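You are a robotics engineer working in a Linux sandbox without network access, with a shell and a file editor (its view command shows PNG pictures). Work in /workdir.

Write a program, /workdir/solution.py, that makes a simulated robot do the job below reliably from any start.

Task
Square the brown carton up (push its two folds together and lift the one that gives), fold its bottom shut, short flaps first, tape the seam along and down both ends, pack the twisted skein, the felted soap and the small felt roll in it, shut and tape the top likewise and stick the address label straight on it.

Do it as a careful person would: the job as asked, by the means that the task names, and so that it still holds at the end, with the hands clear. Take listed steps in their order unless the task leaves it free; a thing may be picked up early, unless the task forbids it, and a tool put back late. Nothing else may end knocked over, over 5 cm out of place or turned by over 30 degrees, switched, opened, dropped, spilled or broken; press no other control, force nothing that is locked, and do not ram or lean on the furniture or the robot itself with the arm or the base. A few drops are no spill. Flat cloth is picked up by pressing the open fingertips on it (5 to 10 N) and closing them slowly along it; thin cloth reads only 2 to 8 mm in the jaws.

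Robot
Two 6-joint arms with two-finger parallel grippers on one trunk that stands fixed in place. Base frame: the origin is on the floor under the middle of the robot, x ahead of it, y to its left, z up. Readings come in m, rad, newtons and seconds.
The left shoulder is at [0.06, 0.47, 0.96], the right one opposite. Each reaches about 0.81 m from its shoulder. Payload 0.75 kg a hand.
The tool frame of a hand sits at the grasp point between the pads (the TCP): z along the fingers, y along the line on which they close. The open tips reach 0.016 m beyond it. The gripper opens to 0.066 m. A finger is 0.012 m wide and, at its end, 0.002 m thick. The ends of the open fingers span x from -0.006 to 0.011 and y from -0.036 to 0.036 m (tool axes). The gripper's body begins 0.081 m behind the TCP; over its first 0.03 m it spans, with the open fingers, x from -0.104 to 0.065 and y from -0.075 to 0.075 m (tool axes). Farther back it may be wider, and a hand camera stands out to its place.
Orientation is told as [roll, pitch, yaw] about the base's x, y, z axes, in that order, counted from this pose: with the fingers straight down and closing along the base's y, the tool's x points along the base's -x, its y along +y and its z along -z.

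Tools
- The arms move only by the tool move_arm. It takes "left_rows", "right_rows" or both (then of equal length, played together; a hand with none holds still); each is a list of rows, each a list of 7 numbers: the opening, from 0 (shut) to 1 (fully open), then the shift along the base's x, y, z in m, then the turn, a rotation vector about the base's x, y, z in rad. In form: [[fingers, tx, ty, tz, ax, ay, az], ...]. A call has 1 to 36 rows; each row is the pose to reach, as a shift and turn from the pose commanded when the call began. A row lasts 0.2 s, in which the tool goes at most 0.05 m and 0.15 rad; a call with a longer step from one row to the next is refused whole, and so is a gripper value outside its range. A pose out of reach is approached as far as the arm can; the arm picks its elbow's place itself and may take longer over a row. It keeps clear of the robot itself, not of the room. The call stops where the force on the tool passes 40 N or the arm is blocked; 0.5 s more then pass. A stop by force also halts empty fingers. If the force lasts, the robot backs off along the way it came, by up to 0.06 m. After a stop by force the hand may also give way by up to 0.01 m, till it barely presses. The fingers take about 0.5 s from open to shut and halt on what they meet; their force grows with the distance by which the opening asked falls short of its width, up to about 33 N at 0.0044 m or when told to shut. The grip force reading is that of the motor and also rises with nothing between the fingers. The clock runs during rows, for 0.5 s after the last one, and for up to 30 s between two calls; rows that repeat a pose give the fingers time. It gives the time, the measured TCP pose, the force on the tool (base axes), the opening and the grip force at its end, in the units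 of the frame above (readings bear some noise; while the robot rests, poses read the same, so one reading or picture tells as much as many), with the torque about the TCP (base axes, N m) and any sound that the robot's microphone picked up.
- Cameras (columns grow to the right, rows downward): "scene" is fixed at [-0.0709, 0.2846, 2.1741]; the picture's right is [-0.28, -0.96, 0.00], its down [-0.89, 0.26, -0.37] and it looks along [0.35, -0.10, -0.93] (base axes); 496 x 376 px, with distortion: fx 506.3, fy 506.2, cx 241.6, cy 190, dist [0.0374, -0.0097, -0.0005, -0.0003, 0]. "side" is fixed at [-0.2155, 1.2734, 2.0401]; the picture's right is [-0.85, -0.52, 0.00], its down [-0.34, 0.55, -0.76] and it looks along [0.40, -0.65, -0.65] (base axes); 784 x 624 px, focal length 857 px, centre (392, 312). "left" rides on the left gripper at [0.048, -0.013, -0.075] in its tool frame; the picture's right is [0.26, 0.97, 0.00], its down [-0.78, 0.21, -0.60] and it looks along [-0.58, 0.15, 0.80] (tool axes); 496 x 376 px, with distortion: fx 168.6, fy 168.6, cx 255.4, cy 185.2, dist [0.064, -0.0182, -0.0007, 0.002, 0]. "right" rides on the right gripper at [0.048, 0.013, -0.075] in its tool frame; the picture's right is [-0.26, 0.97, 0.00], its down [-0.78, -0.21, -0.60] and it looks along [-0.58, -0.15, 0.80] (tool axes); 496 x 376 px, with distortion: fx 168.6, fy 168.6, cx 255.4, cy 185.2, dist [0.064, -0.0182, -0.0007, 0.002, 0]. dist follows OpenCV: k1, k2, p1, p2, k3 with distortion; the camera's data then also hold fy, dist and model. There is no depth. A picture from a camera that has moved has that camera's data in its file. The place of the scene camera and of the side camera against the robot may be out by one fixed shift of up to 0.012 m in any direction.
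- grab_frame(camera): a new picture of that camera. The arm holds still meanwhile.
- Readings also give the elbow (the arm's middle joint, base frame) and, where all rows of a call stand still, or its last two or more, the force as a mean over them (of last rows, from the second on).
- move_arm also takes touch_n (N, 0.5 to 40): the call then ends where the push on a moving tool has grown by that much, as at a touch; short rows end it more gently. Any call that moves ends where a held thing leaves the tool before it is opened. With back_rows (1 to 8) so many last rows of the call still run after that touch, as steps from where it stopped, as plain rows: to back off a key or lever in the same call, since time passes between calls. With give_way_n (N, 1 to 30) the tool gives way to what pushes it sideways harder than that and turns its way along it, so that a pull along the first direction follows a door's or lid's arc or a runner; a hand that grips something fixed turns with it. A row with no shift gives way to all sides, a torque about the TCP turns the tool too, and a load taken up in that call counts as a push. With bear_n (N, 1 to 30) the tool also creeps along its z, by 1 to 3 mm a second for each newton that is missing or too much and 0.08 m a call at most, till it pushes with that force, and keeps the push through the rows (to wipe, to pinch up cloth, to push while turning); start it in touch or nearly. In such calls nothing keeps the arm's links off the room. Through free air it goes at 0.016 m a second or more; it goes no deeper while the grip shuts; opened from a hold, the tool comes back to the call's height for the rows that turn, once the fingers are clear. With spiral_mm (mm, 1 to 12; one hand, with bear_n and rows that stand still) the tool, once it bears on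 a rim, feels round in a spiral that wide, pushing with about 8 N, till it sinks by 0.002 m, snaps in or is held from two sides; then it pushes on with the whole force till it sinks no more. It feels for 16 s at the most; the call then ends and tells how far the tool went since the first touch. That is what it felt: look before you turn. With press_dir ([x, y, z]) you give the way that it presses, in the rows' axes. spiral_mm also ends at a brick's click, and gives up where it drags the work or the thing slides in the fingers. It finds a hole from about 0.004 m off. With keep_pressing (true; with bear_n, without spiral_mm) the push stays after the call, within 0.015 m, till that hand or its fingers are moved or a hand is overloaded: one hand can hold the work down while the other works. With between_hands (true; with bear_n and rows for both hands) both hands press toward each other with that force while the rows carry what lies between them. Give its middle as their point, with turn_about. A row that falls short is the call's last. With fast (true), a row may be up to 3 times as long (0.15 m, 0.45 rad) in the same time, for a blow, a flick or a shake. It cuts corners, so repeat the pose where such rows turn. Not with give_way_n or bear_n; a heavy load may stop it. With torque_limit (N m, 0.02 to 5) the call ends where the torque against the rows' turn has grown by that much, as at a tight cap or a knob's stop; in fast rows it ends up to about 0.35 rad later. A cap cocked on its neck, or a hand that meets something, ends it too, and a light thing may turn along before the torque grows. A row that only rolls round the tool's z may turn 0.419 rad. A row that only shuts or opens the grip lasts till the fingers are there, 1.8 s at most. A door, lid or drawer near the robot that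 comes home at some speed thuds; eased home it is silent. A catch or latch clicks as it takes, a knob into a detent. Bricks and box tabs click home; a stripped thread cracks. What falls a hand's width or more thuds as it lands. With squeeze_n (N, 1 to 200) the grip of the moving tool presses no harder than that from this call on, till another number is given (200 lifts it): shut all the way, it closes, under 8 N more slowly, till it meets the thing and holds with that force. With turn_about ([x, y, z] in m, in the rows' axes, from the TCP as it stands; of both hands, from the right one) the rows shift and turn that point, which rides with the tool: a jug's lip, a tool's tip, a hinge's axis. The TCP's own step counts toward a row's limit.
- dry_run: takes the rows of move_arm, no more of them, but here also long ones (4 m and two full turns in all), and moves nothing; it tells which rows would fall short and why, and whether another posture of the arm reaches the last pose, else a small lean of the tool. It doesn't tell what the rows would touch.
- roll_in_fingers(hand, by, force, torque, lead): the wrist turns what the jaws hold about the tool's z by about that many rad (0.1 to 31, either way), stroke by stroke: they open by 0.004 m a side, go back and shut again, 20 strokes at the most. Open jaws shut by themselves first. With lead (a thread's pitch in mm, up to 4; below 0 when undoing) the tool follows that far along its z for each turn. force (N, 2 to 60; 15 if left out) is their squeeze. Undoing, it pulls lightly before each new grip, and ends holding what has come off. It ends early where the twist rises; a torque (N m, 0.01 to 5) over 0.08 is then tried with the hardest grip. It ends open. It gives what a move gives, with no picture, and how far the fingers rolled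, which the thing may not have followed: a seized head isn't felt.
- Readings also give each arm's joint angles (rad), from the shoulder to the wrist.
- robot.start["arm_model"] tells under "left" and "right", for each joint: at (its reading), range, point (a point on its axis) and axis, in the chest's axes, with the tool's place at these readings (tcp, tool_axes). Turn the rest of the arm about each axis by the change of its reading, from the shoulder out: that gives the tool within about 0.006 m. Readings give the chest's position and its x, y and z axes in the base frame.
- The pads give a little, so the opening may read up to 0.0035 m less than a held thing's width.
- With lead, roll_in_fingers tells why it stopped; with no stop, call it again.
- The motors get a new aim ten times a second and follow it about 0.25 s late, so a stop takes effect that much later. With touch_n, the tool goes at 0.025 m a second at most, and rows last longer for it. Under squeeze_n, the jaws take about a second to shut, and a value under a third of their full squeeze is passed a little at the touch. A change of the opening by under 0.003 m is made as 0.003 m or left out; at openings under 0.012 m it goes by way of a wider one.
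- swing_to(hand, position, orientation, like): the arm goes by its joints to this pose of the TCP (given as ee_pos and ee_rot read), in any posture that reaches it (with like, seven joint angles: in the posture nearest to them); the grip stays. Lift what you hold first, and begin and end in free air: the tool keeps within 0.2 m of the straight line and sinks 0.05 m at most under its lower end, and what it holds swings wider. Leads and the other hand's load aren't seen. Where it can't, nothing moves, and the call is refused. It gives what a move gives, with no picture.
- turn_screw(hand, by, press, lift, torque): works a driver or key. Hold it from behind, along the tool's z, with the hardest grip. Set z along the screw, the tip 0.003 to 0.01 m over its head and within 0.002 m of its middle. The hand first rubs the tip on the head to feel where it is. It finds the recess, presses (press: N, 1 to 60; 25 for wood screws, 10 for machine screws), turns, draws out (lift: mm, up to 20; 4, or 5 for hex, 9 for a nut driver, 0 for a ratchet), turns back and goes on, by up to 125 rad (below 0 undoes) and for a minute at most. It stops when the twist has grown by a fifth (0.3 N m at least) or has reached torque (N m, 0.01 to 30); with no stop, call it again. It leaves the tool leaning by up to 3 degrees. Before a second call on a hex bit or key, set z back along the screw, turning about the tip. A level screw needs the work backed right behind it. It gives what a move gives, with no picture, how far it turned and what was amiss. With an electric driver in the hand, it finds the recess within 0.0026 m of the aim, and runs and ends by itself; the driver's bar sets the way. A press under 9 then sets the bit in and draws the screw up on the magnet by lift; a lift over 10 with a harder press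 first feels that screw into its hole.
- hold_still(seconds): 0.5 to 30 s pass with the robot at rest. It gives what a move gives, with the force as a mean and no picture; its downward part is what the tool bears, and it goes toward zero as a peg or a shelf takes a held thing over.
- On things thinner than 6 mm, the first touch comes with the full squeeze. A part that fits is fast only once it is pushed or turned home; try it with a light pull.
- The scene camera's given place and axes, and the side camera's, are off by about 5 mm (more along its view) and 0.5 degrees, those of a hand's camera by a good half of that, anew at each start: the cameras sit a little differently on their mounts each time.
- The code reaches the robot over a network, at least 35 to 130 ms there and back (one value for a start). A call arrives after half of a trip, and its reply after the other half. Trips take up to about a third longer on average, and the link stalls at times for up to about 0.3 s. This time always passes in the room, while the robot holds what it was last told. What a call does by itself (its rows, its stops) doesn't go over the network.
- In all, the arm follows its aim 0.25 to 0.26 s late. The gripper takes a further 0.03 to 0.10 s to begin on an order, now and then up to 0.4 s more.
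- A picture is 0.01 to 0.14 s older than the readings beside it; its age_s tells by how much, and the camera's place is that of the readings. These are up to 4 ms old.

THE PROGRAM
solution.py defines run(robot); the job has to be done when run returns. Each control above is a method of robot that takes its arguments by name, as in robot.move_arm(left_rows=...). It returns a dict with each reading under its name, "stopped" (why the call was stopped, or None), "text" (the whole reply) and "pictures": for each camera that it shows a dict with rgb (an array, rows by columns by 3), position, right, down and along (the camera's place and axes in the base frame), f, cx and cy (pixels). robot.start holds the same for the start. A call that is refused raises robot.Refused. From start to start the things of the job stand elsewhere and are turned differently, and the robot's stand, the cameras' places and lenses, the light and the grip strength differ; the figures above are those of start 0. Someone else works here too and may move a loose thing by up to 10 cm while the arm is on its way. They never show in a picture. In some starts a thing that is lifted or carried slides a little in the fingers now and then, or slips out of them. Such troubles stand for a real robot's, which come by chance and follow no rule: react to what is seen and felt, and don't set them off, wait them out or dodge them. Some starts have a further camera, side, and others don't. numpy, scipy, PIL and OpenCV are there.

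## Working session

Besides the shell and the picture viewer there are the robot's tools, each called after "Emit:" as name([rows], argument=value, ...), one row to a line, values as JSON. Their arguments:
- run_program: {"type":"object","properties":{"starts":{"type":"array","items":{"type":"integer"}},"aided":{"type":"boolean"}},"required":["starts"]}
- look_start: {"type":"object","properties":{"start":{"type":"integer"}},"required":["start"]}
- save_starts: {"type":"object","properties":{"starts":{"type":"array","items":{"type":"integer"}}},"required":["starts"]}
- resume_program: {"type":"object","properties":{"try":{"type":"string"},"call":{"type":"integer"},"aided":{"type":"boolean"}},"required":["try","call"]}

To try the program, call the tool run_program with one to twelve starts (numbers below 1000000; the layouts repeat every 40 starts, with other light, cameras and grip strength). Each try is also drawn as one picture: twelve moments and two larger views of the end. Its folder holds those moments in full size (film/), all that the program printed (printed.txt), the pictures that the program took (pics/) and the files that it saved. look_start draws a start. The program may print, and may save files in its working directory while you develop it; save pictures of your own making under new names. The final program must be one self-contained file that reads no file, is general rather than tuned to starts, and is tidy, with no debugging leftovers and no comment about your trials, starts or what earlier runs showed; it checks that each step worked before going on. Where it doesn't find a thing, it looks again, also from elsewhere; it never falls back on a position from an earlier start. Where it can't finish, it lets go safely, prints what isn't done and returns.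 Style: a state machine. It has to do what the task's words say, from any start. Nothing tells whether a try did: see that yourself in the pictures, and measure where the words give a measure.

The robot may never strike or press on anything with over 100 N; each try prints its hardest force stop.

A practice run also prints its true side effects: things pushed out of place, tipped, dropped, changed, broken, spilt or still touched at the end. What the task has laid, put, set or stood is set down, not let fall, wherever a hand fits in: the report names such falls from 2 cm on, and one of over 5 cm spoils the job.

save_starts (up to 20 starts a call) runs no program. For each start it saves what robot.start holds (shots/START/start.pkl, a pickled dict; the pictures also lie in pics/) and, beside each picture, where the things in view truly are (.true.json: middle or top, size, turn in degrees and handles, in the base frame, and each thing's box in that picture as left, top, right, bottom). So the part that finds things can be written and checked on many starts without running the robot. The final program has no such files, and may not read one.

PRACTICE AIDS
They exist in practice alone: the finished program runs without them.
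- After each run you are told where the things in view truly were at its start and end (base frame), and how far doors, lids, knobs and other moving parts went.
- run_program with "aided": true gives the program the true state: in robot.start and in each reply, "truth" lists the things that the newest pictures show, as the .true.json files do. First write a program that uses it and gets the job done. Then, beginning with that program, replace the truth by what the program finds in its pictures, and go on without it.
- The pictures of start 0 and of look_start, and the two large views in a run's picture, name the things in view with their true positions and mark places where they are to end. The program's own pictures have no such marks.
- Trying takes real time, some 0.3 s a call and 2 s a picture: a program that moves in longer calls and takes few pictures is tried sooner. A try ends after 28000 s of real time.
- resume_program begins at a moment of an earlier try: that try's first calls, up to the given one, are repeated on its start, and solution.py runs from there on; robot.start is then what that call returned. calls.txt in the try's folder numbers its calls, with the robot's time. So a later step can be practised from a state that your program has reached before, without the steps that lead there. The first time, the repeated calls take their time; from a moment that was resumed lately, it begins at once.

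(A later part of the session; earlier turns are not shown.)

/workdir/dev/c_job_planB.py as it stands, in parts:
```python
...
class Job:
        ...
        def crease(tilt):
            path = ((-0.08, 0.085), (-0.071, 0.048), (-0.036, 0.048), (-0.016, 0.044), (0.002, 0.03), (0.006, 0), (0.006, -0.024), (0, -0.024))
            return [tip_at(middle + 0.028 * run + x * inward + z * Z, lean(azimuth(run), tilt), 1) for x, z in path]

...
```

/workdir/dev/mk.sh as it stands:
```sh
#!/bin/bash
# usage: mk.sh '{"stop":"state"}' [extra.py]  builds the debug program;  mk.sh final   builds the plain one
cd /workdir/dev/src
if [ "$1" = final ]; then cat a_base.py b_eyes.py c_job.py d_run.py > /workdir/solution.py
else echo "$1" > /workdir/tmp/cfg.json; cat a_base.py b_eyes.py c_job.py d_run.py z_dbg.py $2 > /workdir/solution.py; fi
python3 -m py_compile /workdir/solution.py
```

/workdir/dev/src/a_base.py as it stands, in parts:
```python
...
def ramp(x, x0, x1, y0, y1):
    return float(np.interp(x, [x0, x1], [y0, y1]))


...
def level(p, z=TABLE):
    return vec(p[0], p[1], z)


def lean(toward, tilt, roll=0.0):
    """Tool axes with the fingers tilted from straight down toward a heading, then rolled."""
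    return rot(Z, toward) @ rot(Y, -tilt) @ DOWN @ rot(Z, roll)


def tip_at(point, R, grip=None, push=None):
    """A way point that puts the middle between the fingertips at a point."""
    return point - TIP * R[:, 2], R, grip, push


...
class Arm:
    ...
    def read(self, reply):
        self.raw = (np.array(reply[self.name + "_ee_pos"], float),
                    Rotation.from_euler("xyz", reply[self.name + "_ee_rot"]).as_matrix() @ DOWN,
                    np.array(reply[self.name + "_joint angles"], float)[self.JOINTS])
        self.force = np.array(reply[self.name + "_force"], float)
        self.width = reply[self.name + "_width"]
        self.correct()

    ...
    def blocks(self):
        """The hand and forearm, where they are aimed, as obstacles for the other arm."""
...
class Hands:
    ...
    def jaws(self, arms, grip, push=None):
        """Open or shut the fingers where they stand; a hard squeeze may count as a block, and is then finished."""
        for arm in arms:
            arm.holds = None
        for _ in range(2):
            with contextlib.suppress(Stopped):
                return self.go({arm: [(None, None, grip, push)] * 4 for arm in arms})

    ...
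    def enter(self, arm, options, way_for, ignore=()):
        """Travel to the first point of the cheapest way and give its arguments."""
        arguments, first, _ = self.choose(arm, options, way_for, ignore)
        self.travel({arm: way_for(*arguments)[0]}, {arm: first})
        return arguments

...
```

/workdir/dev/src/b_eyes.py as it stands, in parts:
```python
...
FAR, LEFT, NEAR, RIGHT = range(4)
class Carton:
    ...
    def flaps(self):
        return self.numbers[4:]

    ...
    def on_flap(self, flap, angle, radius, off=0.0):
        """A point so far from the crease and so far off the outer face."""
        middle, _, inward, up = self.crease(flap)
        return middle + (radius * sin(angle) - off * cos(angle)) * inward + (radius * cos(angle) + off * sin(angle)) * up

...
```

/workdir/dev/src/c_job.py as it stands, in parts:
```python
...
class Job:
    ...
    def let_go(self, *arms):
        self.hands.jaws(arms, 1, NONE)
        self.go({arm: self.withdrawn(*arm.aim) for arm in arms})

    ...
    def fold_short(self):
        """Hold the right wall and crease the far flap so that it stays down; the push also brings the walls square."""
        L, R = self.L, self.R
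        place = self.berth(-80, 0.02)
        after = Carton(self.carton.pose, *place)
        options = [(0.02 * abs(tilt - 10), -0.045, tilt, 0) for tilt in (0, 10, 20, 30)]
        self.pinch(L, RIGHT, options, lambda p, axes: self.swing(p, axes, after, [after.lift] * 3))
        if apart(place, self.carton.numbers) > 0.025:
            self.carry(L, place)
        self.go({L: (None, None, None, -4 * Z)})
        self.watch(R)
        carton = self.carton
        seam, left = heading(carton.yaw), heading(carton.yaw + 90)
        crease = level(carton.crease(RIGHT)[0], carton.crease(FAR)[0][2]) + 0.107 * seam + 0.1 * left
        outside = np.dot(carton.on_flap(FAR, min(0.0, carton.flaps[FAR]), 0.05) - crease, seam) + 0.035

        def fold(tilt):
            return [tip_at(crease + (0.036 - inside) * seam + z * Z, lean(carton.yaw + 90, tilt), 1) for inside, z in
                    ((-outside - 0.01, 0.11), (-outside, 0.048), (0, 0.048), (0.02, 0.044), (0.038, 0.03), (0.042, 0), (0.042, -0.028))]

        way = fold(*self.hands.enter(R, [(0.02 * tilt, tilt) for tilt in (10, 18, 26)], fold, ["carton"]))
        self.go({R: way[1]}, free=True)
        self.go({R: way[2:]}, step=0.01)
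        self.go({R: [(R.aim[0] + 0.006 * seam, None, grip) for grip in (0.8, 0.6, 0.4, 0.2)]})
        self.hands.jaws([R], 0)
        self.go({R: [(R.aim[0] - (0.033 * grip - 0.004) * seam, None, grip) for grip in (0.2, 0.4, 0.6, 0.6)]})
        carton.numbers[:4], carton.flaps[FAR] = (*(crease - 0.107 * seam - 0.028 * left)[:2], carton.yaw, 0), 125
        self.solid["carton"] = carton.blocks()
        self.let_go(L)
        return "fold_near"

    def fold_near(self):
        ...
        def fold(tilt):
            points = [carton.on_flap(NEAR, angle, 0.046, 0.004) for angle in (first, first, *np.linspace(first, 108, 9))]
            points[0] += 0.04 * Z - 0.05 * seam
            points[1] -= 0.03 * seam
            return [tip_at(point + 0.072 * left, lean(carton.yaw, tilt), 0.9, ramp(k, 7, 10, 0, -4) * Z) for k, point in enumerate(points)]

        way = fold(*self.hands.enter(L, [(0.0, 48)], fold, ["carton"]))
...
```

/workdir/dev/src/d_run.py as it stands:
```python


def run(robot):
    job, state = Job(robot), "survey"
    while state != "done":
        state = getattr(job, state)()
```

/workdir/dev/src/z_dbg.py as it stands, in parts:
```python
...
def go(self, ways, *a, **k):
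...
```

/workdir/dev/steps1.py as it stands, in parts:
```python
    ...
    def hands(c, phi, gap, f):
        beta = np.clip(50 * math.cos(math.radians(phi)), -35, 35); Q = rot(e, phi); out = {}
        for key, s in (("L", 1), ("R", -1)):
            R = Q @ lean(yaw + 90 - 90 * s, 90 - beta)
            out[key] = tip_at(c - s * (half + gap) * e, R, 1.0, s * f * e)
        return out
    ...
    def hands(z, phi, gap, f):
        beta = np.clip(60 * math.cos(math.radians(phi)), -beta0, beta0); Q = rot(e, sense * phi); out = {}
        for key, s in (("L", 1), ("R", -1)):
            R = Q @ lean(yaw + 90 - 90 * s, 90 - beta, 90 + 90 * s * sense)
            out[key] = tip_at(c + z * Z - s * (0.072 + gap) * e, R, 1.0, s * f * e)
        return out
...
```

```bash
cd /workdir; cut -c1-200 runs/072_start22/log.txt
```

```text
== fold_short 66
  choose left [-0.045, 0.0, 0.0] [1.1 0.6 0.8 0.  1.8 2.7] 0.57
 [67 120s travel:454] l [0.296 0.033 1.027] e[0 1 1] r0 F[-5 10 -3] w0.0661
 [68 121s pinch:1153] l [0.293 0.033 0.942] e[ 1  1 -4] r1 F[ 4 -6  2] w0.0661
 [69 123s jaws:365] l [0.293 0.032 0.941] e[ 2  1 -5] r1 F[ 5 -6  4] w0.0023
 [70 124s fold_short:1217] l [0.293 0.032 0.941] e[ 2  1 -5] r1 F[ 5 -8  9] w0.0023
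       W82 Wb98 bb-1 fb2 ft1 c [0.289, 0.07, 0.861] -84 t90
 [71 125s travel:454] r [ 0.308 -0.112  1.029] e[ 0  0 -1] r0 F[-2 -4 -1] w0.0658
  fit 74 bottom up 0.357 0.072 -84 sh-6 q0.83 -3,3,-0@3/-0 -3,5,-0@6/-1 -3,4,-0@18/0 -4,2,-0@4/2 1s
  choose right [10.0] [ 0.9  0.4  1.1 -0.1  1.5  0.8] 2.14
 [75 129s travel:454] r [ 0.404 -0.113  1.018] e[0 0 0] r0 F[-5 -6 -4] w0.0658
 [76 130s fold_short:1229] r [ 0.402 -0.103  0.956] e[-2  0  0] r0 F[0 1 2] w0.0658
       W82 Wb98 bb-1 fb2 ft1 c [0.289, 0.07, 0.861] -84 t90
 [77 132s fold_short:1230] r [ 0.404 -0.047  0.956] e[ 7 -6  4] r1 F[ -8 -14   0] w0.0653
       W92 Wb88 bb-1 fb2 ft-1 rb12 c [0.292, 0.072, 0.861] -83 t90
 [78 134s fold_short:1230] r [ 0.421 -0.028  0.951] e[ 25 -10  43] r5 F[  1 -11  32] w0.0653
       W90 Wb90 bb-1 fb3 ft-5 rb19 c [0.301, 0.079, 0.861] -80 t90
 [79 135s fold_short:1230] r [ 0.421 -0.028  0.951] e[ 25 -10  70] r5 F[  3 -10  32] w0.0653
       W90 Wb90 bb-1 fb3 ft-5 rb19 c [0.301, 0.079, 0.861] -80 t90
 [80 136s fold_short:1231] r [ 0.417 -0.029  0.949] e[20 -6 69] r6 F[ 5  0 25] w0.0391
       W90 Wb90 bb-1 fb3 ft-2 rb10 c [0.298, 0.078, 0.861] -80 t90
 [81 138s fold_short:1231] r [ 0.416 -0.029  0.949] e[20 -6 69] r6 F[ 2 -4 22] w0.0133
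       W90 Wb90 bb-1 fb3 ft-2 rb10 c [0.298, 0.078, 0.861] -80 t90
 [82 139s jaws:365] r [ 0.416 -0.029  0.949] e[20 -6 69] r6 F[ 2 -4 23] w0.0
 [83 140s fold_short:1233] r [ 0.421 -0.027  0.95 ] e[ 25 -12  70] r5 F[ -8 -25  20] w0.0264
       W89 Wb91 bb-1 fb3 ft-4 rb10 c [0.301, 0.08, 0.861] -79 t90
 [84 141s fold_short:1233] r [ 0.421 -0.027  0.95 ] e[ 26 -18  70] r5 F[ -8 -25  21] w0.0394
       W89 Wb91 bb-1 fb3 ft-5 rb10 c [0.301, 0.08, 0.861] -79 t90
 [85 142s jaws:365] l [0.309 0.05  0.927] e[ 18  18 -19] r7 F[  2   7 -11] w0.0655
 [86 143s let_go:1168] l [0.309 0.05  0.927] e[ 16  18 -79] r7 F[  2   7 -11] w0.0655
== fold_near 86
  choose left [48.0] [ 0.2  0.   1.9 -2.2 -1.1  1.4] 0.14
 [87 144s travel:454] l [0.309 0.05  0.927] e[-102 -209  -62] r173 F[  1   9 -13] w0.0597
 [88 145s fold_near:1252] l [0.334 0.106 0.931] e[ -77 -132  -18] r163 F[ 5 -6  0] w0.0597
       W80 Wb100 bb-1 fb2 ft-1 rb6 c [0.307, 0.127, 0.861] -75 t90
 [89 147s fold_near:1253] l [0.382 0.146 0.951] e[-31 -49   1] r135 F[-7  5 -2] w0.0597
       W76 Wb104 bb-1 fb2 ft-1 rb6 c [0.362, 0.148, 0.862] -64 t90
 [90 147s fold_near:1253] l [0.382 0.146 0.95 ] e[-33 -29   9] r135 F[-8  5 -2] w0.0597
       W76 Wb104 bb-1 fb2 ft-1 rb6 c [0.362, 0.148, 0.861] -64 t90
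 [91 148s fold_near:1253] l [0.383 0.146 0.951] e[-33 -15  26] r134 F[-1  1  1] w0.0597
       W76 Wb104 bb-1 fb2 ft-1 rb6 c [0.363, 0.148, 0.862] -64 t90
 [92 149s fold_near:1253] l [0.383 0.145 0.949] e[-33 -11  45] r134 F[ 2 -2  3] w0.0597
       W76 Wb104 bb-1 fb2 ft-1 rb6 c [0.364, 0.147, 0.861] -64 t90
 [93 150s fold_near:1253] l [0.385 0.146 0.949] e[-32 -11  56] r133 F[1 0 2] w0.0597
       W76 Wb104 bb-1 fb2 ft-1 rb6 c [0.366, 0.148, 0.861] -63 t90
 [94 152s jaws:365] l [0.385 0.147 0.949] e[-32 -10  55] r134 F[ 2 -2  8] w0.0078
 [95 154s fold_near:1256] r [ 0.396 -0.029  1.03 ] e[ 1 -6 30] r1 F[-6 -9 -4] w0.0661
       W65 Wb115 bb-1 fb5 rb8 c [0.376, 0.155, 0.861] -44 t90
 [96 158s travel:454] r [ 0.308 -0.111  1.059] e[ 1 -6 29] r0 F[4 5 1] w0.0661
  fit 99 bottom up 0.362 0.111 -95 sh0 q0.35 ? ? 5,-38,-0@94/0 ? 1s
 [100 162s travel:454] r [ 0.222 -0.06   1.043] e[ 1 -3 14] r0 F[ 0 -4 -2] w0.0661
  fit 103 bottom up 0.431 0.199 -47 sh-8 q0.73 -15,14,-0@63/9 -20,33,-0@10/-1 -8,23,-0@122/0 -4,3,-0@5/5 1s
== fold_long 103
```

View /workdir/runs/072_start22/film.png

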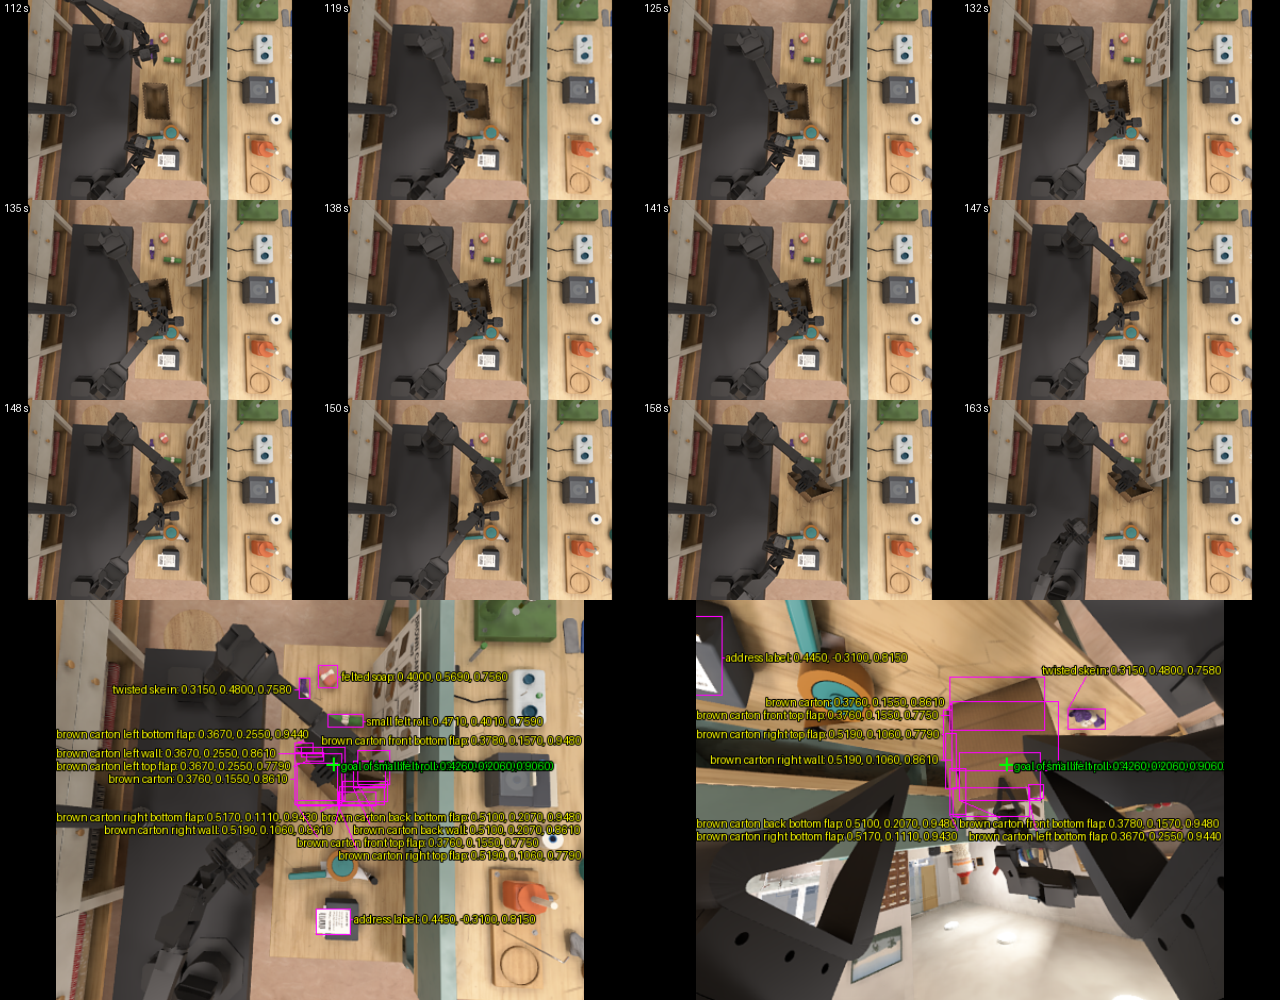

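```bash
cd /workdir; sed -i 's/options = \[(0.02 \* abs(tilt - 10), -0.045, tilt, 0) for tilt in (0, 10, 20, 30)\]/options = [(0.02 * abs(tilt - 20), 0.045, -tilt, 180) for tilt in (0, 10, 20, 30)]/' dev/src/c_job.py; dev/mk.sh '{"fits":1,"stop":"fold_long","peek":["fold_short","fold_near"],"every":2,"cams":["scene"]}'
```

```text
(no output)
```

Emit:
resume_program(try="067_start22", call=66, aided=true)

```text
start 22: the program ran to its end; ended at 159 s after 49 calls; force stops 0; side effects: order back is still touched; order left bottom is still touched; picture: runs/073_start22/film.png
truly, at the start (base frame, m): brown carton middle [0.387, 0.214, 0.742], turned -90.0 degrees; twisted skein middle [0.315, 0.48, 0.758], turned -86.0 degrees; brown carton inside top [0.342, 0.214, 0.813], turned -90.0 degrees; felted soap middle [0.4, 0.569, 0.756], turned 125.0 degrees; small felt roll middle [0.471, 0.401, 0.759], turned -5.0 degrees; address label middle [0.445, -0.31, 0.815], turned -90.0 degrees; brown carton back bottom flap middle [0.301, 0.074, 0.751], turned to 0.0 degrees (shut 90.0, open 0.0); brown carton back wall middle [0.387, 0.074, 0.751], turned to 178.0 degrees (shut 90.0, open 0.0); brown carton front bottom flap middle [0.301, 0.214, 0.742], turned to 0.0 degrees (shut 90.0, open 0.0); brown carton back top flap middle [0.473, 0.074, 0.751], turned to 0.0 degrees (shut 90.0, open 0.0); brown carton left bottom flap middle [0.305, 0.249, 0.748], turned to 0.0 degrees (shut 90.0, open 0.0); teal tape gun middle [0.439, -0.144, 0.769], turned 6.0 degrees; brown carton left wall middle [0.387, 0.249, 0.748], turned to 2.0 degrees (shut 90.0, open 0.0); brown carton front top flap middle [0.473, 0.214, 0.742], turned to 0.0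 degrees (shut 90.0, open 0.0); brown carton left top flap middle [0.469, 0.249, 0.748], turned to 0.0 degrees (shut 90.0, open 0.0); leaflet middle [0.634, 0.42, 0.887], turned -90.0 degrees
truly, at the end (base frame, m): brown carton middle [0.282, 0.068, 0.862], turned -82.0 degrees; twisted skein middle [0.315, 0.48, 0.758], turned -86.0 degrees; brown carton inside top [0.354, 0.078, 0.906], turned -82.0 degrees; felted soap middle [0.4, 0.569, 0.756], turned 125.0 degrees; small felt roll middle [0.471, 0.401, 0.759], turned -5.0 degrees; address label middle [0.445, -0.31, 0.815], turned -90.0 degrees; brown carton left bottom flap middle [0.343, 0.148, 0.896], turned to 110.1 degrees (shut 90.0, open 0.0); brown carton back bottom flap middle [0.426, 0.082, 0.948], turned to -1.3 degrees (shut 90.0, open 0.0); brown carton left wall middle [0.339, 0.181, 0.861], turned to 87.5 degrees (shut 90.0, open 0.0); brown carton back wall middle [0.426, 0.082, 0.861], turned to 92.5 degrees (shut 90.0, open 0.0); brown carton left top flap middle [0.339, 0.181, 0.779], turned to -0.0 degrees (shut 90.0, open 0.0); brown carton back top flap middle [0.425, 0.082, 0.775], turned to 0.2 degrees (shut 90.0, open 0.0); brown carton right bottom flap middle [0.365, 0.005, 0.906], turned to 93.2 degrees (shut 90.0, open 0.0); brown carton front bottom flap middle [0.282, 0.068, 0.948], turned to -1.4 degrees (shut 90.0, open 0.0); brown carton right wall middle [0.369, -0.031, 0.861], turned to 87.5 degrees (shut 90.0, open 0.0); brown carton front top flap middle [0.283, 0.068, 0.775], turned to 1.4 degrees (shut 90.0, open 0.0)
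truly, parts that move: brown carton back bottom flap turns from 90 (shut) to 0 (open) degrees: 0 at the start, -1.4 to 0 on the way, -1.3 at the end; brown carton back wall turns from 90 (shut) to 0 (open) degrees: 178 at the start, 84.9 to 178 on the way, 92.5 at the end; brown carton front bottom flap turns from 90 (shut) to 0 (open) degrees: 0 at the start, -1.6 to 2.5 on the way, -1.4 at the end; brown carton back top flap turns from 90 (shut) to 0 (open) degrees: 0 at the start, -0.6 to 4.7 on the way, 0.2 at the end; brown carton left bottom flap turns from 90 (shut) to 0 (open) degrees: 0 at the start, 0 to 110.1 on the way, 110.1 at the end; brown carton left wall turns from 90 (shut) to 0 (open) degrees: 2 at the start, 2 to 95.1 on the way, 87.5 at the end; brown carton front top flap turns from 90 (shut) to 0 (open) degrees: 0 at the start, -3.7 to 2.8 on the way, 1.4 at the end; brown carton left top flap turns from 90 (shut) to 0 (open) degrees: 0 at the start, 0 to 0 on the way, -0 at the end
resumed 072_start22/state066.key fold_short 0.000
  fit 74 bottom up 0.353 0.071 -82 sh-9 q0.81 -2,3,-0@3/-0 -5,3,-0@2/-1 -9,3,-0@2/0 -6,3,-0@4/2 1s
  STOP 81 in row 2 (right hand): the held thing left the tool; the commanded pose is now the
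  fit 99 bottom up 0.351 0.080 -82 sh-2 q0.82 -3,5,-0@96/93 -4,5,-0@2/-1 -4,5,-0@112/110 -4,4,-0@-0/-1 1s
fold_short@66 fold_near@86 fold_long@99 -> fold_long
```

```bash
cd /workdir; cut -c1-200 runs/073_start22/log.txt
```

```text
== fold_short 66
  choose left [0.045, -20.0, 180.0] [ 0.9 -0.   1.7  0.3  1.2 -0.7] 0.04
 [67 114s travel:454] l [0.288 0.123 1.024] e[ 1  0 -2] r0 F[-3  5 -2] w0.0661
 [68 116s pinch:1153] l [0.283 0.116 0.947] e[-1  1  0] r0 F[0 0 3] w0.0661
 [69 118s jaws:365] l [0.282 0.116 0.946] e[-1  0 -1] r0 F[0 2 2] w0.0023
 [70 119s fold_short:1217] l [0.282 0.116 0.946] e[-1  0 -1] r0 F[1 1 7] w0.0023
       W82 Wb98 bb-1 fb2 ft1 c [0.287, 0.07, 0.861] -84 t90
 [71 120s travel:454] r [ 0.308 -0.112  1.029] e[0 0 0] r0 F[-2 -4 -1] w0.0658
  fit 74 bottom up 0.353 0.071 -82 sh-9 q0.81 -2,3,-0@3/-0 -5,3,-0@2/-1 -9,3,-0@2/0 -6,3,-0@4/2 1s
  choose right [10.0] [ 0.9  0.4  1.1 -0.1  1.5  0.7] 0.26
 [75 124s travel:454] r [ 0.407 -0.113  1.017] e[ 0 -1 -1] r0 F[-6 -7 -4] w0.0658
 [76 125s fold_short:1229] r [ 0.404 -0.103  0.955] e[-1  0 -1] r0 F[0 0 3] w0.0658
       W82 Wb98 bb-1 fb2 ft1 c [0.287, 0.07, 0.861] -84 t90
 [77 127s fold_short:1230] r [ 0.404 -0.042  0.956] e[ 7 -5  3] r1 F[ -7 -12   0] w0.065
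       W95 Wb85 bb-1 fb2 rb13 c [0.29, 0.07, 0.861] -83 t90
 [78 129s fold_short:1230] r [ 0.408 -0.021  0.932] e[14 -6 24] r3 F[-2 -6 19] w0.0647
       W95 Wb85 bb-1 fb-1 ft-1 rb45 c [0.293, 0.071, 0.861] -82 t90
 [79 130s fold_short:1230] r [ 0.411 -0.013  0.918] e[17  0 38] r5 F[ 1 -2 25] w0.0655
       W93 Wb87 bb-1 bt5 fb-1 ft-4 rb70 c [0.294, 0.072, 0.861] -81 t90
 [80 132s fold_short:1231] r [ 0.399 -0.018  0.889] e[5 2 8] r1 F[6 7 4] w0.04
       W90 Wb90 bb-1 bt-1 fb2 rb131 c [0.286, 0.069, 0.861] -85 t90
  STOP 81 in row 2 (right hand): the held thing left the tool; the commanded pose is now the
 [81 133s fold_short:1231] r [ 0.399 -0.022  0.885] e[0 0 0] r0 F[2 1 1] w0.0061
       W90 Wb90 bb-1 fb2 rb172 c [0.285, 0.069, 0.861] -85 t90
 [82 135s jaws:365] r [ 0.399 -0.022  0.885] e[0 0 0] r0 F[1 0 2] w0.0055
 [83 136s fold_short:1233] r [ 0.4   -0.013  0.883] e[ 1 -1 -1] r0 F[ -6 -10   2] w0.0267
       W89 Wb91 bb-1 fb2 ft3 rb137 c [0.286, 0.07, 0.861] -85 t90
 [84 137s fold_short:1233] r [ 0.397 -0.006  0.883] e[ 0  0 -2] r1 F[ -6 -10   0] w0.04
       W89 Wb91 bb-1 fb2 ft3 rb126 c [0.286, 0.07, 0.861] -85 t90
 [85 139s jaws:365] l [0.282 0.115 0.945] e[-1  0 -2] r0 F[-1  1 -2] w0.0655
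 [86 140s let_go:1168] l [0.286 0.125 1.012] e[ 2 -2  7] r1 F[ 2 -1 -2] w0.0655
== fold_near 86
  choose left [48.0] [ 0.2 -0.   2.   0.9  1.1 -1.7] 0.07
 [87 142s travel:454] l [0.403 0.249 1.002] e[ 0 -2  8] r1 F[ 7 -1  0] w0.0597
 [88 143s fold_near:1252] l [0.404 0.23  0.957] e[-2 -2  3] r0 F[1 0 2] w0.0597
       W89 Wb91 bb-1 fb1 ft2 rb126 c [0.287, 0.07, 0.861] -85 t90
 [89 145s fold_near:1253] l [0.413 0.192 0.956] e[2 1 2] r1 F[-5  3  0] w0.0597
       W89 Wb91 bb-1 fb1 ft2 lb2 rb126 c [0.287, 0.07, 0.861] -85 t90
 [90 146s fold_near:1253] l [0.42  0.18  0.948] e[6 9 2] r1 F[-4  8  2] w0.0594
       W87 Wb93 bb-1 bt1 fb1 ft1 lb13 rb126 c [0.284, 0.066, 0.863] -82 t90
 [91 148s fold_near:1253] l [0.425 0.166 0.934] e[ 9 10  5] r2 F[-4  7  4] w0.0594
       W87 Wb93 bb-1 bt1 fb1 ft1 lb35 rb126 c [0.286, 0.063, 0.861] -82 t90
 [92 149s fold_near:1253] l [0.425 0.155 0.92 ] e[ 9  3 11] r3 F[ 3  2 13] w0.0592
       W87 Wb93 bb-1 bt1 fb-2 lb71 rb126 c [0.286, 0.063, 0.861] -82 t90
 [93 150s fold_near:1253] l [0.415 0.15  0.9  ] e[-1 -3  2] r2 F[ 0 -2  6] w0.0597
       W88 Wb92 bb-1 fb-1 lb110 rb126 c [0.284, 0.065, 0.861] -82 t90
 [94 152s jaws:365] l [0.415 0.151 0.897] e[-1 -2  0] r1 F[-1 -1  6] w0.0026
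 [95 154s fold_near:1256] r [ 0.398 -0.02   1.002] e[-1  1 -3] r1 F[ -7 -10  -4] w0.0658
       W88 Wb92 bb-1 fb-1 ft1 lb110 rb93 c [0.283, 0.068, 0.862] -82 t90
 [96 158s travel:454] r [ 0.301 -0.101  1.025] e[-2  1 -5] r1 F[4 6 2] w0.0658
  fit 99 bottom up 0.351 0.080 -82 sh-2 q0.82 -3,5,-0@96/93 -4,5,-0@2/-1 -4,5,-0@112/110 -4,4,-0@-0/-1 1s
== fold_long 99
```

```bash
cd /workdir/dev/src; python3 - <<'E'
s=open('c_job.py').read()
a=s.index("        crease = level(carton.crease(RIGHT)[0]"); b=s.index("        self.solid[\"carton\"] = carton.blocks()\n        self.let_go(L)")
new='''        corner = level(carton.crease(RIGHT)[0], carton.crease(FAR)[0][2]) + 0.107 * seam
        outside = np.dot(carton.on_flap(FAR, min(0.0, carton.flaps[FAR]), 0.05) - corner, seam) + 0.035
        lever = np.clip(-0.0065 * carton.numbers[3], 0.045, 0.105)

        def fold(tilt):
            path = ((-outside - 0.01, lever, 0.11), (-outside, lever, 0.05), (0, lever, 0.05), (0.024, lever, 0.044),
                    (0.042, lever, 0.026), (0.046, lever, 0), (0.046, lever, -0.006), (0.042, 0.11, -0.008), (0.042, 0.11, -0.028))
            return [tip_at(corner + (0.036 - inside) * seam + across * left + z * Z, lean(carton.yaw + 90, tilt), 1)
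                    for inside, across, z in path]

        way = fold(*self.hands.enter(R, [(0.02 * tilt, tilt) for tilt in (6, 12, 18, 26)], fold, ["carton"]))
        self.go({R: way[1]}, free=True)
        self.go({R: way[2:]}, step=0.01)
        self.go({R: [(R.aim[0] + 0.006 * seam, None, grip) for grip in (0.8, 0.6, 0.4, 0.2)]})
        self.hands.jaws([R], 0)
        self.go({R: [(R.aim[0] - (0.033 * grip - 0.004) * seam, None, grip) for grip in (0.2, 0.4, 0.6, 0.6)]})
        carton.numbers[:4], carton.flaps[FAR] = (*(corner - 0.107 * seam + 0.072 * left)[:2], carton.yaw, 0), 125
'''
s=s[:a]+new+s[b:]
s=s.replace('''            return [tip_at(point + 0.072 * left, lean(carton.yaw, tilt), 0.9, ramp(k, 7, 10, 0, -4) * Z) for k, point in enumerate(points)]
''','''            way = [tip_at(point + 0.062 * left, lean(carton.yaw, tilt), 1, ramp(k, 7, 10, 0, -4) * Z) for k, point in enumerate(points)]
            return way + [(way[-1][0] + 0.01 * left, way[-1][1], 0.7)]
''')
open('c_job.py','w').write(s)
E
cd /workdir; dev/mk.sh '{"fits":1,"stop":"fold_long","peek":["fold_short","fold_near"],"every":2,"cams":["scene"]}'
```

```text
(no output)
```

Emit:
resume_program(try="067_start22", call=66, aided=true)

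```text
start 22: the program ran to its end; ended at 162 s after 51 calls; force stops 0; side effects: order back is still touched; order left bottom is still touched; picture: runs/074_start22/film.png
truly, at the start (base frame, m): brown carton middle [0.387, 0.214, 0.742], turned -90.0 degrees; twisted skein middle [0.315, 0.48, 0.758], turned -86.0 degrees; brown carton inside top [0.342, 0.214, 0.813], turned -90.0 degrees; felted soap middle [0.4, 0.569, 0.756], turned 125.0 degrees; small felt roll middle [0.471, 0.401, 0.759], turned -5.0 degrees; address label middle [0.445, -0.31, 0.815], turned -90.0 degrees; brown carton back bottom flap middle [0.301, 0.074, 0.751], turned to 0.0 degrees (shut 90.0, open 0.0); brown carton back wall middle [0.387, 0.074, 0.751], turned to 178.0 degrees (shut 90.0, open 0.0); brown carton front bottom flap middle [0.301, 0.214, 0.742], turned to 0.0 degrees (shut 90.0, open 0.0); brown carton back top flap middle [0.473, 0.074, 0.751], turned to 0.0 degrees (shut 90.0, open 0.0); brown carton left bottom flap middle [0.305, 0.249, 0.748], turned to 0.0 degrees (shut 90.0, open 0.0); teal tape gun middle [0.439, -0.144, 0.769], turned 6.0 degrees; brown carton left wall middle [0.387, 0.249, 0.748], turned to 2.0 degrees (shut 90.0, open 0.0); brown carton front top flap middle [0.473, 0.214, 0.742], turned to 0.0 degrees (shut 90.0, open 0.0); brown carton left top flap middle [0.469, 0.249, 0.748], turned to 0.0 degrees (shut 90.0, open 0.0); leaflet middle [0.634, 0.42, 0.887], turned -90.0 degrees
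truly, at the end (base frame, m): brown carton middle [0.286, 0.076, 0.862], turned -83.0 degrees; twisted skein middle [0.315, 0.48, 0.758], turned -86.0 degrees; brown carton inside top [0.357, 0.084, 0.906], turned -83.0 degrees; felted soap middle [0.4, 0.569, 0.756], turned 125.0 degrees; small felt roll middle [0.471, 0.401, 0.759], turned -5.0 degrees; address label middle [0.445, -0.31, 0.815], turned -90.0 degrees; brown carton left bottom flap middle [0.348, 0.153, 0.9], turned to 103.6 degrees (shut 90.0, open 0.0); brown carton back bottom flap middle [0.43, 0.086, 0.949], turned to -1.4 degrees (shut 90.0, open 0.0); brown carton back wall middle [0.429, 0.086, 0.862], turned to 92.5 degrees (shut 90.0, open 0.0); brown carton left wall middle [0.345, 0.187, 0.862], turned to 87.5 degrees (shut 90.0, open 0.0); brown carton back top flap middle [0.429, 0.086, 0.776], turned to 0.8 degrees (shut 90.0, open 0.0); brown carton right bottom flap middle [0.367, 0.01, 0.907], turned to 93.4 degrees (shut 90.0, open 0.0); brown carton left top flap middle [0.346, 0.187, 0.779], turned to -0.0 degrees (shut 90.0, open 0.0); brown carton front bottom flap middle [0.285, 0.075, 0.948], turned to -1.4 degrees (shut 90.0, open 0.0); brown carton right wall middle [0.37, -0.025, 0.862], turned to 87.5 degrees (shut 90.0, open 0.0); brown carton front top flap middle [0.287, 0.076, 0.775], turned to 0.7 degrees (shut 90.0, open 0.0)
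truly, parts that move: brown carton back bottom flap turns from 90 (shut) to 0 (open) degrees: 0 at the start, -1.5 to 0 on the way, -1.4 at the end; brown carton back wall turns from 90 (shut) to 0 (open) degrees: 178 at the start, 87.7 to 178 on the way, 92.5 at the end; brown carton front bottom flap turns from 90 (shut) to 0 (open) degrees: 0 at the start, -2.5 to 2.4 on the way, -1.4 at the end; brown carton back top flap turns from 90 (shut) to 0 (open) degrees: 0 at the start, 0 to 3.2 on the way, 0.8 at the end; brown carton left bottom flap turns from 90 (shut) to 0 (open) degrees: 0 at the start, 0 to 107.8 on the way, 103.6 at the end; brown carton left wall turns from 90 (shut) to 0 (open) degrees: 2 at the start, 2 to 92.3 on the way, 87.5 at the end; brown carton front top flap turns from 90 (shut) to 0 (open) degrees: 0 at the start, -0.8 to 1 on the way, 0.7 at the end; brown carton left top flap turns from 90 (shut) to 0 (open) degrees: 0 at the start, 0 to 0 on the way, -0 at the end
resumed 073_start22/state066.key fold_short 0.000
  fit 74 bottom up 0.358 0.072 -84 sh-7 q0.81 -2,5,-0@3/-0 -2,5,-0@6/-1 -3,4,-0@2/0 -2,3,-0@3/2 1s
  STOP 82 in row 2 (right hand): the held thing left the tool; the commanded pose is now the
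  STOP 94 in row 3 (right hand): the held thing left the tool; the commanded pose is now the
  fit 100 bottom up 0.355 0.086 -83 sh-2 q0.85 -0,5,-1@95/93 -2,6,-1@3/-1 -3,5,-1@106/104 -2,4,-0@-3/-1 1s
fold_short@66 fold_near@87 fold_long@100 -> fold_long
```

Emit:
resume_program(try="067_start0", call=76, aided=true)

```text
start 0: the program ran to its end; ended at 182 s after 57 calls; force stops 0; side effects: none; picture: runs/075_start0/film.png
truly, at the start (base frame, m): brown carton middle [0.495, 0.122, 0.742], turned -85.0 degrees; twisted skein middle [0.518, 0.536, 0.758], turned 175.0 degrees; brown carton inside top [0.451, 0.119, 0.813], turned -85.0 degrees; felted soap middle [0.387, 0.399, 0.756], turned 102.0 degrees; small felt roll middle [0.474, 0.335, 0.759], turned -74.0 degrees; address label middle [0.499, -0.385, 0.815], turned -81.0 degrees; leaflet middle [0.709, 0.42, 0.887], turned -88.0 degrees; brown carton left bottom flap middle [0.41, 0.15, 0.748], turned to 0.0 degrees (shut 90.0, open 0.0); brown carton left wall middle [0.492, 0.157, 0.748], turned to 2.0 degrees (shut 90.0, open 0.0); brown carton back bottom flap middle [0.421, -0.024, 0.751], turned to 0.0 degrees (shut 90.0, open 0.0); brown carton left top flap middle [0.574, 0.164, 0.748], turned to 0.0 degrees (shut 90.0, open 0.0); brown carton front bottom flap middle [0.409, 0.115, 0.742], turned to 0.0 degrees (shut 90.0, open 0.0); brown carton front top flap middle [0.581, 0.13, 0.742], turned to 0.0 degrees (shut 90.0, open 0.0); brown carton back wall middle [0.507, -0.017, 0.751], turned to 178.0 degrees (shut 90.0, open 0.0); teal tape gun middle [0.531, -0.195, 0.769], turned -3.0 degrees; brown carton back top flap middle [0.593, -0.01, 0.751],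 turned to 0.0 degrees (shut 90.0, open 0.0)
truly, at the end (base frame, m): brown carton middle [0.345, -0.016, 0.861], turned -85.0 degrees; twisted skein middle [0.518, 0.536, 0.758], turned 175.0 degrees; brown carton inside top [0.416, -0.01, 0.906], turned -85.0 degrees; felted soap middle [0.387, 0.399, 0.756], turned 102.0 degrees; small felt roll middle [0.474, 0.335, 0.759], turned -74.0 degrees; address label middle [0.499, -0.385, 0.815], turned -81.0 degrees; brown carton left bottom flap middle [0.408, 0.092, 0.944], turned to 1.4 degrees (shut 90.0, open 0.0); brown carton left wall middle [0.408, 0.093, 0.861], turned to 87.1 degrees (shut 90.0, open 0.0); brown carton left top flap middle [0.408, 0.093, 0.779], turned to -0.0 degrees (shut 90.0, open 0.0); brown carton front bottom flap middle [0.345, -0.016, 0.948], turned to 0.3 degrees (shut 90.0, open 0.0); brown carton back bottom flap middle [0.489, -0.011, 0.948], turned to -1.3 degrees (shut 90.0, open 0.0); brown carton back wall middle [0.488, -0.011, 0.861], turned to 92.9 degrees (shut 90.0, open 0.0); brown carton back top flap middle [0.488, -0.011, 0.775], turned to 0.1 degrees (shut 90.0, open 0.0); brown carton right bottom flap middle [0.425, -0.086, 0.896], turned to 110.7 degrees (shut 90.0, open 0.0); brown carton front top flap middle [0.345, -0.016, 0.775], turned to 0.6 degrees (shut 90.0, open 0.0); brown carton right wall middle [0.426, -0.12, 0.861], turned to 87.1 degrees (shut 90.0, open 0.0)
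truly, parts that move: brown carton left bottom flap turns from 90 (shut) to 0 (open) degrees: 0 at the start, -3.6 to 13 on the way, 1.4 at the end; brown carton left wall turns from 90 (shut) to 0 (open) degrees: 2 at the start, 2 to 135 on the way, 87.1 at the end; brown carton back bottom flap turns from 90 (shut) to 0 (open) degrees: 0 at the start, -1.4 to 0 on the way, -1.3 at the end; brown carton left top flap turns from 90 (shut) to 0 (open) degrees: 0 at the start, 0 to 0 on the way, -0 at the end; brown carton front bottom flap turns from 90 (shut) to 0 (open) degrees: 0 at the start, -0.9 to 0.3 on the way, 0.3 at the end; brown carton front top flap turns from 90 (shut) to 0 (open) degrees: 0 at the start, -0.6 to 3.1 on the way, 0.6 at the end; brown carton back wall turns from 90 (shut) to 0 (open) degrees: 178 at the start, 45 to 178 on the way, 92.9 at the end; brown carton back top flap turns from 90 (shut) to 0 (open) degrees: 0 at the start, -0.3 to 4.2 on the way, 0.1 at the end
resumed 067_start0/state076.key fold_short 0.001
  fit 86 bottom up 0.390 0.029 -79 sh-16 q0.84 -4,3,-0@-2/-0 -6,1,-0@1/-1 -7,3,-0@-1/1 -6,4,-0@-1/0 1s
  STOP 94 in row 2 (right hand): the held thing left the tool; the commanded pose is now the
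  fit 112 bottom up 0.406 0.014 -81 sh7 q0.57 -3,28,-0@95/111 ? -20,26,-0@78/1 -9,10,-0@-2/0 1s
  fit 116 bottom up 0.410 -0.010 -85 sh-4 q0.73 -7,3,-0@100/111 -6,2,-0@1/-1 -7,4,-0@92/1 -7,4,-0@-1/0 1s
fold_short@76 fold_near@99 fold_long@116 -> fold_long
```

```bash
cd /workdir; for r in 074_start22 075_start0; do grep -v "travel\|jaws\|let_go" runs/$r/log.txt | cut -c1-200; done
```

```text
== fold_short 66
  choose left [0.045, -20.0, 180.0] [ 0.9 -0.   1.7  0.3  1.2 -0.7] 0.04
 [68 116s pinch:1153] l [0.283 0.116 0.947] e[0 0 0] r0 F[0 0 4] w0.0661
 [70 118s fold_short:1217] l [0.284 0.116 0.947] e[0 0 0] r0 F[ 0  1 10] w0.0023
       W82 Wb98 bb-1 fb2 ft1 c [0.288, 0.07, 0.861] -84 t90
  fit 74 bottom up 0.358 0.072 -84 sh-7 q0.81 -2,5,-0@3/-0 -2,5,-0@6/-1 -3,4,-0@2/0 -2,3,-0@3/2 1s
  choose right [6.0] [ 0.9  0.3  1.3 -0.1  1.5  0.8] 0.29
 [76 125s fold_short:1232] r [ 0.348 -0.108  0.957] e[-2  0 -1] r0 F[0 1 2] w0.0658
       W82 Wb98 bb-1 fb2 ft1 c [0.288, 0.07, 0.861] -84 t90
 [77 127s fold_short:1233] r [ 0.35  -0.046  0.954] e[ 7 -5  2] r1 F[ -6 -12  -1] w0.065
       W86 Wb94 bb-1 fb2 rb23 c [0.29, 0.07, 0.861] -83 t90
 [78 129s fold_short:1233] r [ 0.346 -0.019  0.915] e[5 0 7] r1 F[2 2 7] w0.0658
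       W87 Wb93 bb-2 fb2 ft1 rb82 c [0.29, 0.07, 0.861] -83 t90
 [79 131s fold_short:1233] r [ 0.397 -0.008  0.905] e[-8  8  5] r2 F[-8 -9  2] w0.0658
       W87 Wb93 bb-2 bt2 fb2 ft-1 rb94 c [0.293, 0.07, 0.861] -83 t90
 [80 132s fold_short:1233] r [ 0.4   -0.01   0.885] e[-5  6  5] r1 F[-1  2  5] w0.0658
       W87 Wb93 bb-2 bt2 fb2 ft-1 rb117 c [0.293, 0.07, 0.861] -83 t90
 [81 133s fold_short:1234] r [ 0.397 -0.013  0.878] e[-9  9 -2] r1 F[ 6 15  1] w0.0406
       W86 Wb94 bb-2 fb2 ft1 rb130 c [0.29, 0.069, 0.861] -84 t90
  STOP 82 in row 2 (right hand): the held thing left the tool; the commanded pose is now the
 [82 135s fold_short:1234] r [ 0.401 -0.017  0.878] e[0 0 0] r0 F[2 3 2] w0.0125
       W90 Wb90 bb-2 fb2 rb162 c [0.291, 0.069, 0.861] -83 t90
 [84 138s fold_short:1236] r [ 0.402 -0.01   0.878] e[ 2 -2  0] r1 F[-3 -6  2] w0.0183
       W92 Wb88 bb-2 bt1 fb2 ft1 rb153 c [0.292, 0.07, 0.861] -83 t90
 [85 139s fold_short:1236] r [ 0.4   -0.002  0.876] e[ 1  0 -2] r0 F[1 1 5] w0.0397
       W91 Wb89 bb-2 bt1 fb2 ft1 rb132 c [0.292, 0.07, 0.861] -83 t90
== fold_near 87
  choose left [48.0] [ 0.2 -0.   2.   0.9  1.1 -1.7] 0.07
 [89 145s fold_near:1256] l [0.406 0.228 0.957] e[2 1 3] r1 F[1 2 2] w0.0655
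       W91 Wb89 bb-2 bt1 fb1 ft1 rb132 c [0.292, 0.07, 0.861] -83 t90
 [90 147s fold_near:1257] l [0.412 0.189 0.956] e[3 3 2] r1 F[-5  4  0] w0.0655
       W86 Wb94 bb-1 bt1 fb1 ft1 lb7 rb132 c [0.284, 0.068, 0.862] -79 t90
 [91 148s fold_near:1257] l [0.417 0.174 0.949] e[7 8 3] r1 F[-5  7  2] w0.0655
       W86 Wb94 bb-1 bt3 fb1 ft1 lb23 rb133 c [0.288, 0.066, 0.865] -79 t90
 [92 150s fold_near:1257] l [0.42  0.16  0.933] e[8 8 4] r2 F[-5  8  4] w0.0655
       W86 Wb94 bb-1 bt2 ft1 lb48 rb132 c [0.289, 0.065, 0.861] -79 t90
 [93 151s fold_near:1257] l [0.422 0.152 0.918] e[9 5 9] r3 F[ 2  4 14] w0.0655
       W87 Wb93 bb-1 bt2 fb-2 lb77 rb132 c [0.29, 0.063, 0.861] -79 t90
  STOP 94 in row 3 (right hand): the held thing left the tool; the commanded pose is now the
 [94 153s fold_near:1257] l [0.42  0.146 0.898] e[0 0 0] r0 F[ 1 -1  1] w0.0464
       W88 Wb92 bb-1 bt1 fb-1 lb108 rb133 c [0.287, 0.068, 0.861] -80 t90
 [96 157s fold_near:1260] r [ 0.399 -0.024  0.992] e[ 1 -3 -4] r1 F[ 8 10  2] w0.0661
  REACH fold_near:1260 right short 0.006 to [ 0.396 -0.021  1.012] q [ 0.95  0.83  0.43 -0.07  1.81  0.82]
       W88 Wb92 bb-1 bt1 fb-1 ft1 lb104 rb93 c [0.286, 0.075, 0.862] -83 t90
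  fit 100 bottom up 0.355 0.086 -83 sh-2 q0.85 -0,5,-1@95/93 -2,6,-1@3/-1 -3,5,-1@106/104 -2,4,-0@-3/-1 1s
== fold_long 100
== fold_short 76
  choose left [0.045, -20.0, 180.0] [1.  0.2 1.4 0.  1.2 0. ] 0.06
 [78 129s pinch:1153] l [0.326 0.052 0.947] e[ 1 -1  0] r0 F[0 0 2] w0.0656
 [80 132s set_down:1180] l [0.313 0.065 0.952] e[ 0  0 -3] r1 F[ 4 -8 -1] w0.0024
 [81 133s set_down:1181] l [0.312 0.067 0.947] e[2 0 0] r1 F[1 1 7] w0.0024
 [82 134s fold_short:1217] l [0.313 0.068 0.946] e[ 2  1 -1] r1 F[ 1  0 12] w0.0024
       W75 Wb105 bb-1 ft1 lb1 c [0.324, 0.031, 0.861] -80 t90
  fit 86 bottom up 0.390 0.029 -79 sh-16 q0.84 -4,3,-0@-2/-0 -6,1,-0@1/-1 -7,3,-0@-1/1 -6,4,-0@-1/0 1s
  choose right [12.0] [ 0.7  0.4  1.1 -0.1  1.5  0.5] 0.30
 [88 140s fold_short:1232] r [ 0.459 -0.14   0.958] e[1 0 0] r0 F[1 1 2] w0.0659
       W75 Wb105 bb-1 ft1 lb1 c [0.324, 0.031, 0.861] -80 t90
 [89 143s fold_short:1233] r [ 0.449 -0.069  0.955] e[ 6 -7  3] r0 F[ -7 -11   0] w0.0656
       W92 Wb88 bb-1 ft-1 lb1 rb17 c [0.325, 0.031, 0.861] -79 t90
 [90 145s fold_short:1233] r [ 0.441 -0.038  0.917] e[2 3 9] r2 F[3 3 8] w0.0659
       W93 Wb87 bb-1 lb1 rb79 c [0.324, 0.031, 0.861] -79 t90
 [91 146s fold_short:1233] r [ 0.441 -0.037  0.906] e[-4  6  6] r1 F[-7 -6  3] w0.0659
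       W93 Wb87 bb-1 ft1 lb1 rb94 c [0.324, 0.031, 0.861] -79 t90
 [92 147s fold_short:1233] r [ 0.445 -0.04   0.886] e[0 3 6] r1 F[0 2 7] w0.0659
       W92 Wb88 bb-1 lb1 rb121 c [0.325, 0.031, 0.861] -79 t90
 [93 148s fold_short:1234] r [ 0.442 -0.043  0.884] e[-4  6  4] r1 F[4 9 2] w0.0402
       W87 Wb93 bb-1 ft3 lb1 rb124 c [0.322, 0.03, 0.861] -81 t90
  STOP 94 in row 2 (right hand): the held thing left the tool; the commanded pose is now the
 [94 150s fold_short:1234] r [ 0.447 -0.051  0.883] e[0 0 0] r0 F[3 3 3] w0.0124
       W88 Wb92 bb-1 ft2 lb1 rb160 c [0.323, 0.031, 0.861] -80 t90
 [96 153s fold_short:1236] r [ 0.447 -0.043  0.881] e[ 1 -1 -2] r1 F[ -6 -10   1] w0.0265
       W88 Wb92 bb-1 ft1 lb1 rb139 c [0.324, 0.031, 0.861] -80 t90
 [97 154s fold_short:1236] r [ 0.445 -0.036  0.881] e[ 1 -1 -2] r0 F[ -7 -10   0] w0.0397
       W88 Wb92 bb-1 lb1 rb128 c [0.324, 0.031, 0.861] -79 t90
== fold_near 99
  choose left [48.0] [ 0.3  0.   2.   0.9  1.  -1.6] 0.07
 [101 161s fold_near:1256] l [0.425 0.195 0.958] e[ 1 -4  4] r1 F[1 0 3] w0.0656
       W88 Wb92 bb-1 lb1 rb128 c [0.324, 0.031, 0.861] -79 t90
 [102 162s fold_near:1257] l [0.431 0.16  0.957] e[0 1 3] r0 F[-6  4  0] w0.0656
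       W88 Wb92 bb-1 lb1 rb128 c [0.324, 0.031, 0.861] -79 t90
 [103 164s fold_near:1257] l [0.44  0.147 0.951] e[5 8 5] r1 F[-4  6  2] w0.0656
       W86 Wb94 bb-1 bt1 lb11 rb128 c [0.323, 0.024, 0.864] -76 t90
 [104 165s fold_near:1257] l [0.449 0.14  0.934] e[11 15  4] r2 F[-5 11  2] w0.0656
       W86 Wb94 bb-1 bt2 lb13 rb128 c [0.33, 0.013, 0.865] -76 t90
 [105 167s fold_near:1257] l [0.45  0.139 0.909] e[11 19  1] r2 F[-2 10  5] w0.0656
       W86 Wb94 bb-1 bt2 lb2 rb129 c [0.335, 0.006, 0.864] -75 t90
 [106 168s fold_near:1257] l [0.457 0.137 0.903] e[ 8 14  6] r2 F[-10  13  11] w0.047
       W87 Wb93 bb-1 bt4 lb2 rb127 c [0.341, 0.006, 0.861] -77 t90
 [108 173s fold_near:1260] r [ 0.447 -0.051  0.998] e[ 0 -1 -5] r1 F[ -8 -11  -4] w0.0659
       W87 Wb93 bb-1 ft1 lb1 rb111 c [0.345, -0.016, 0.861] -85 t90
  fit 112 bottom up 0.406 0.014 -81 sh7 q0.57 -3,28,-0@95/111 ? -20,26,-0@78/1 -9,10,-0@-2/0 1s
  fit 116 bottom up 0.410 -0.010 -85 sh-4 q0.73 -7,3,-0@100/111 -6,2,-0@1/-1 -7,4,-0@92/1 -7,4,-0@-1/0 1s
== fold_long 116
```

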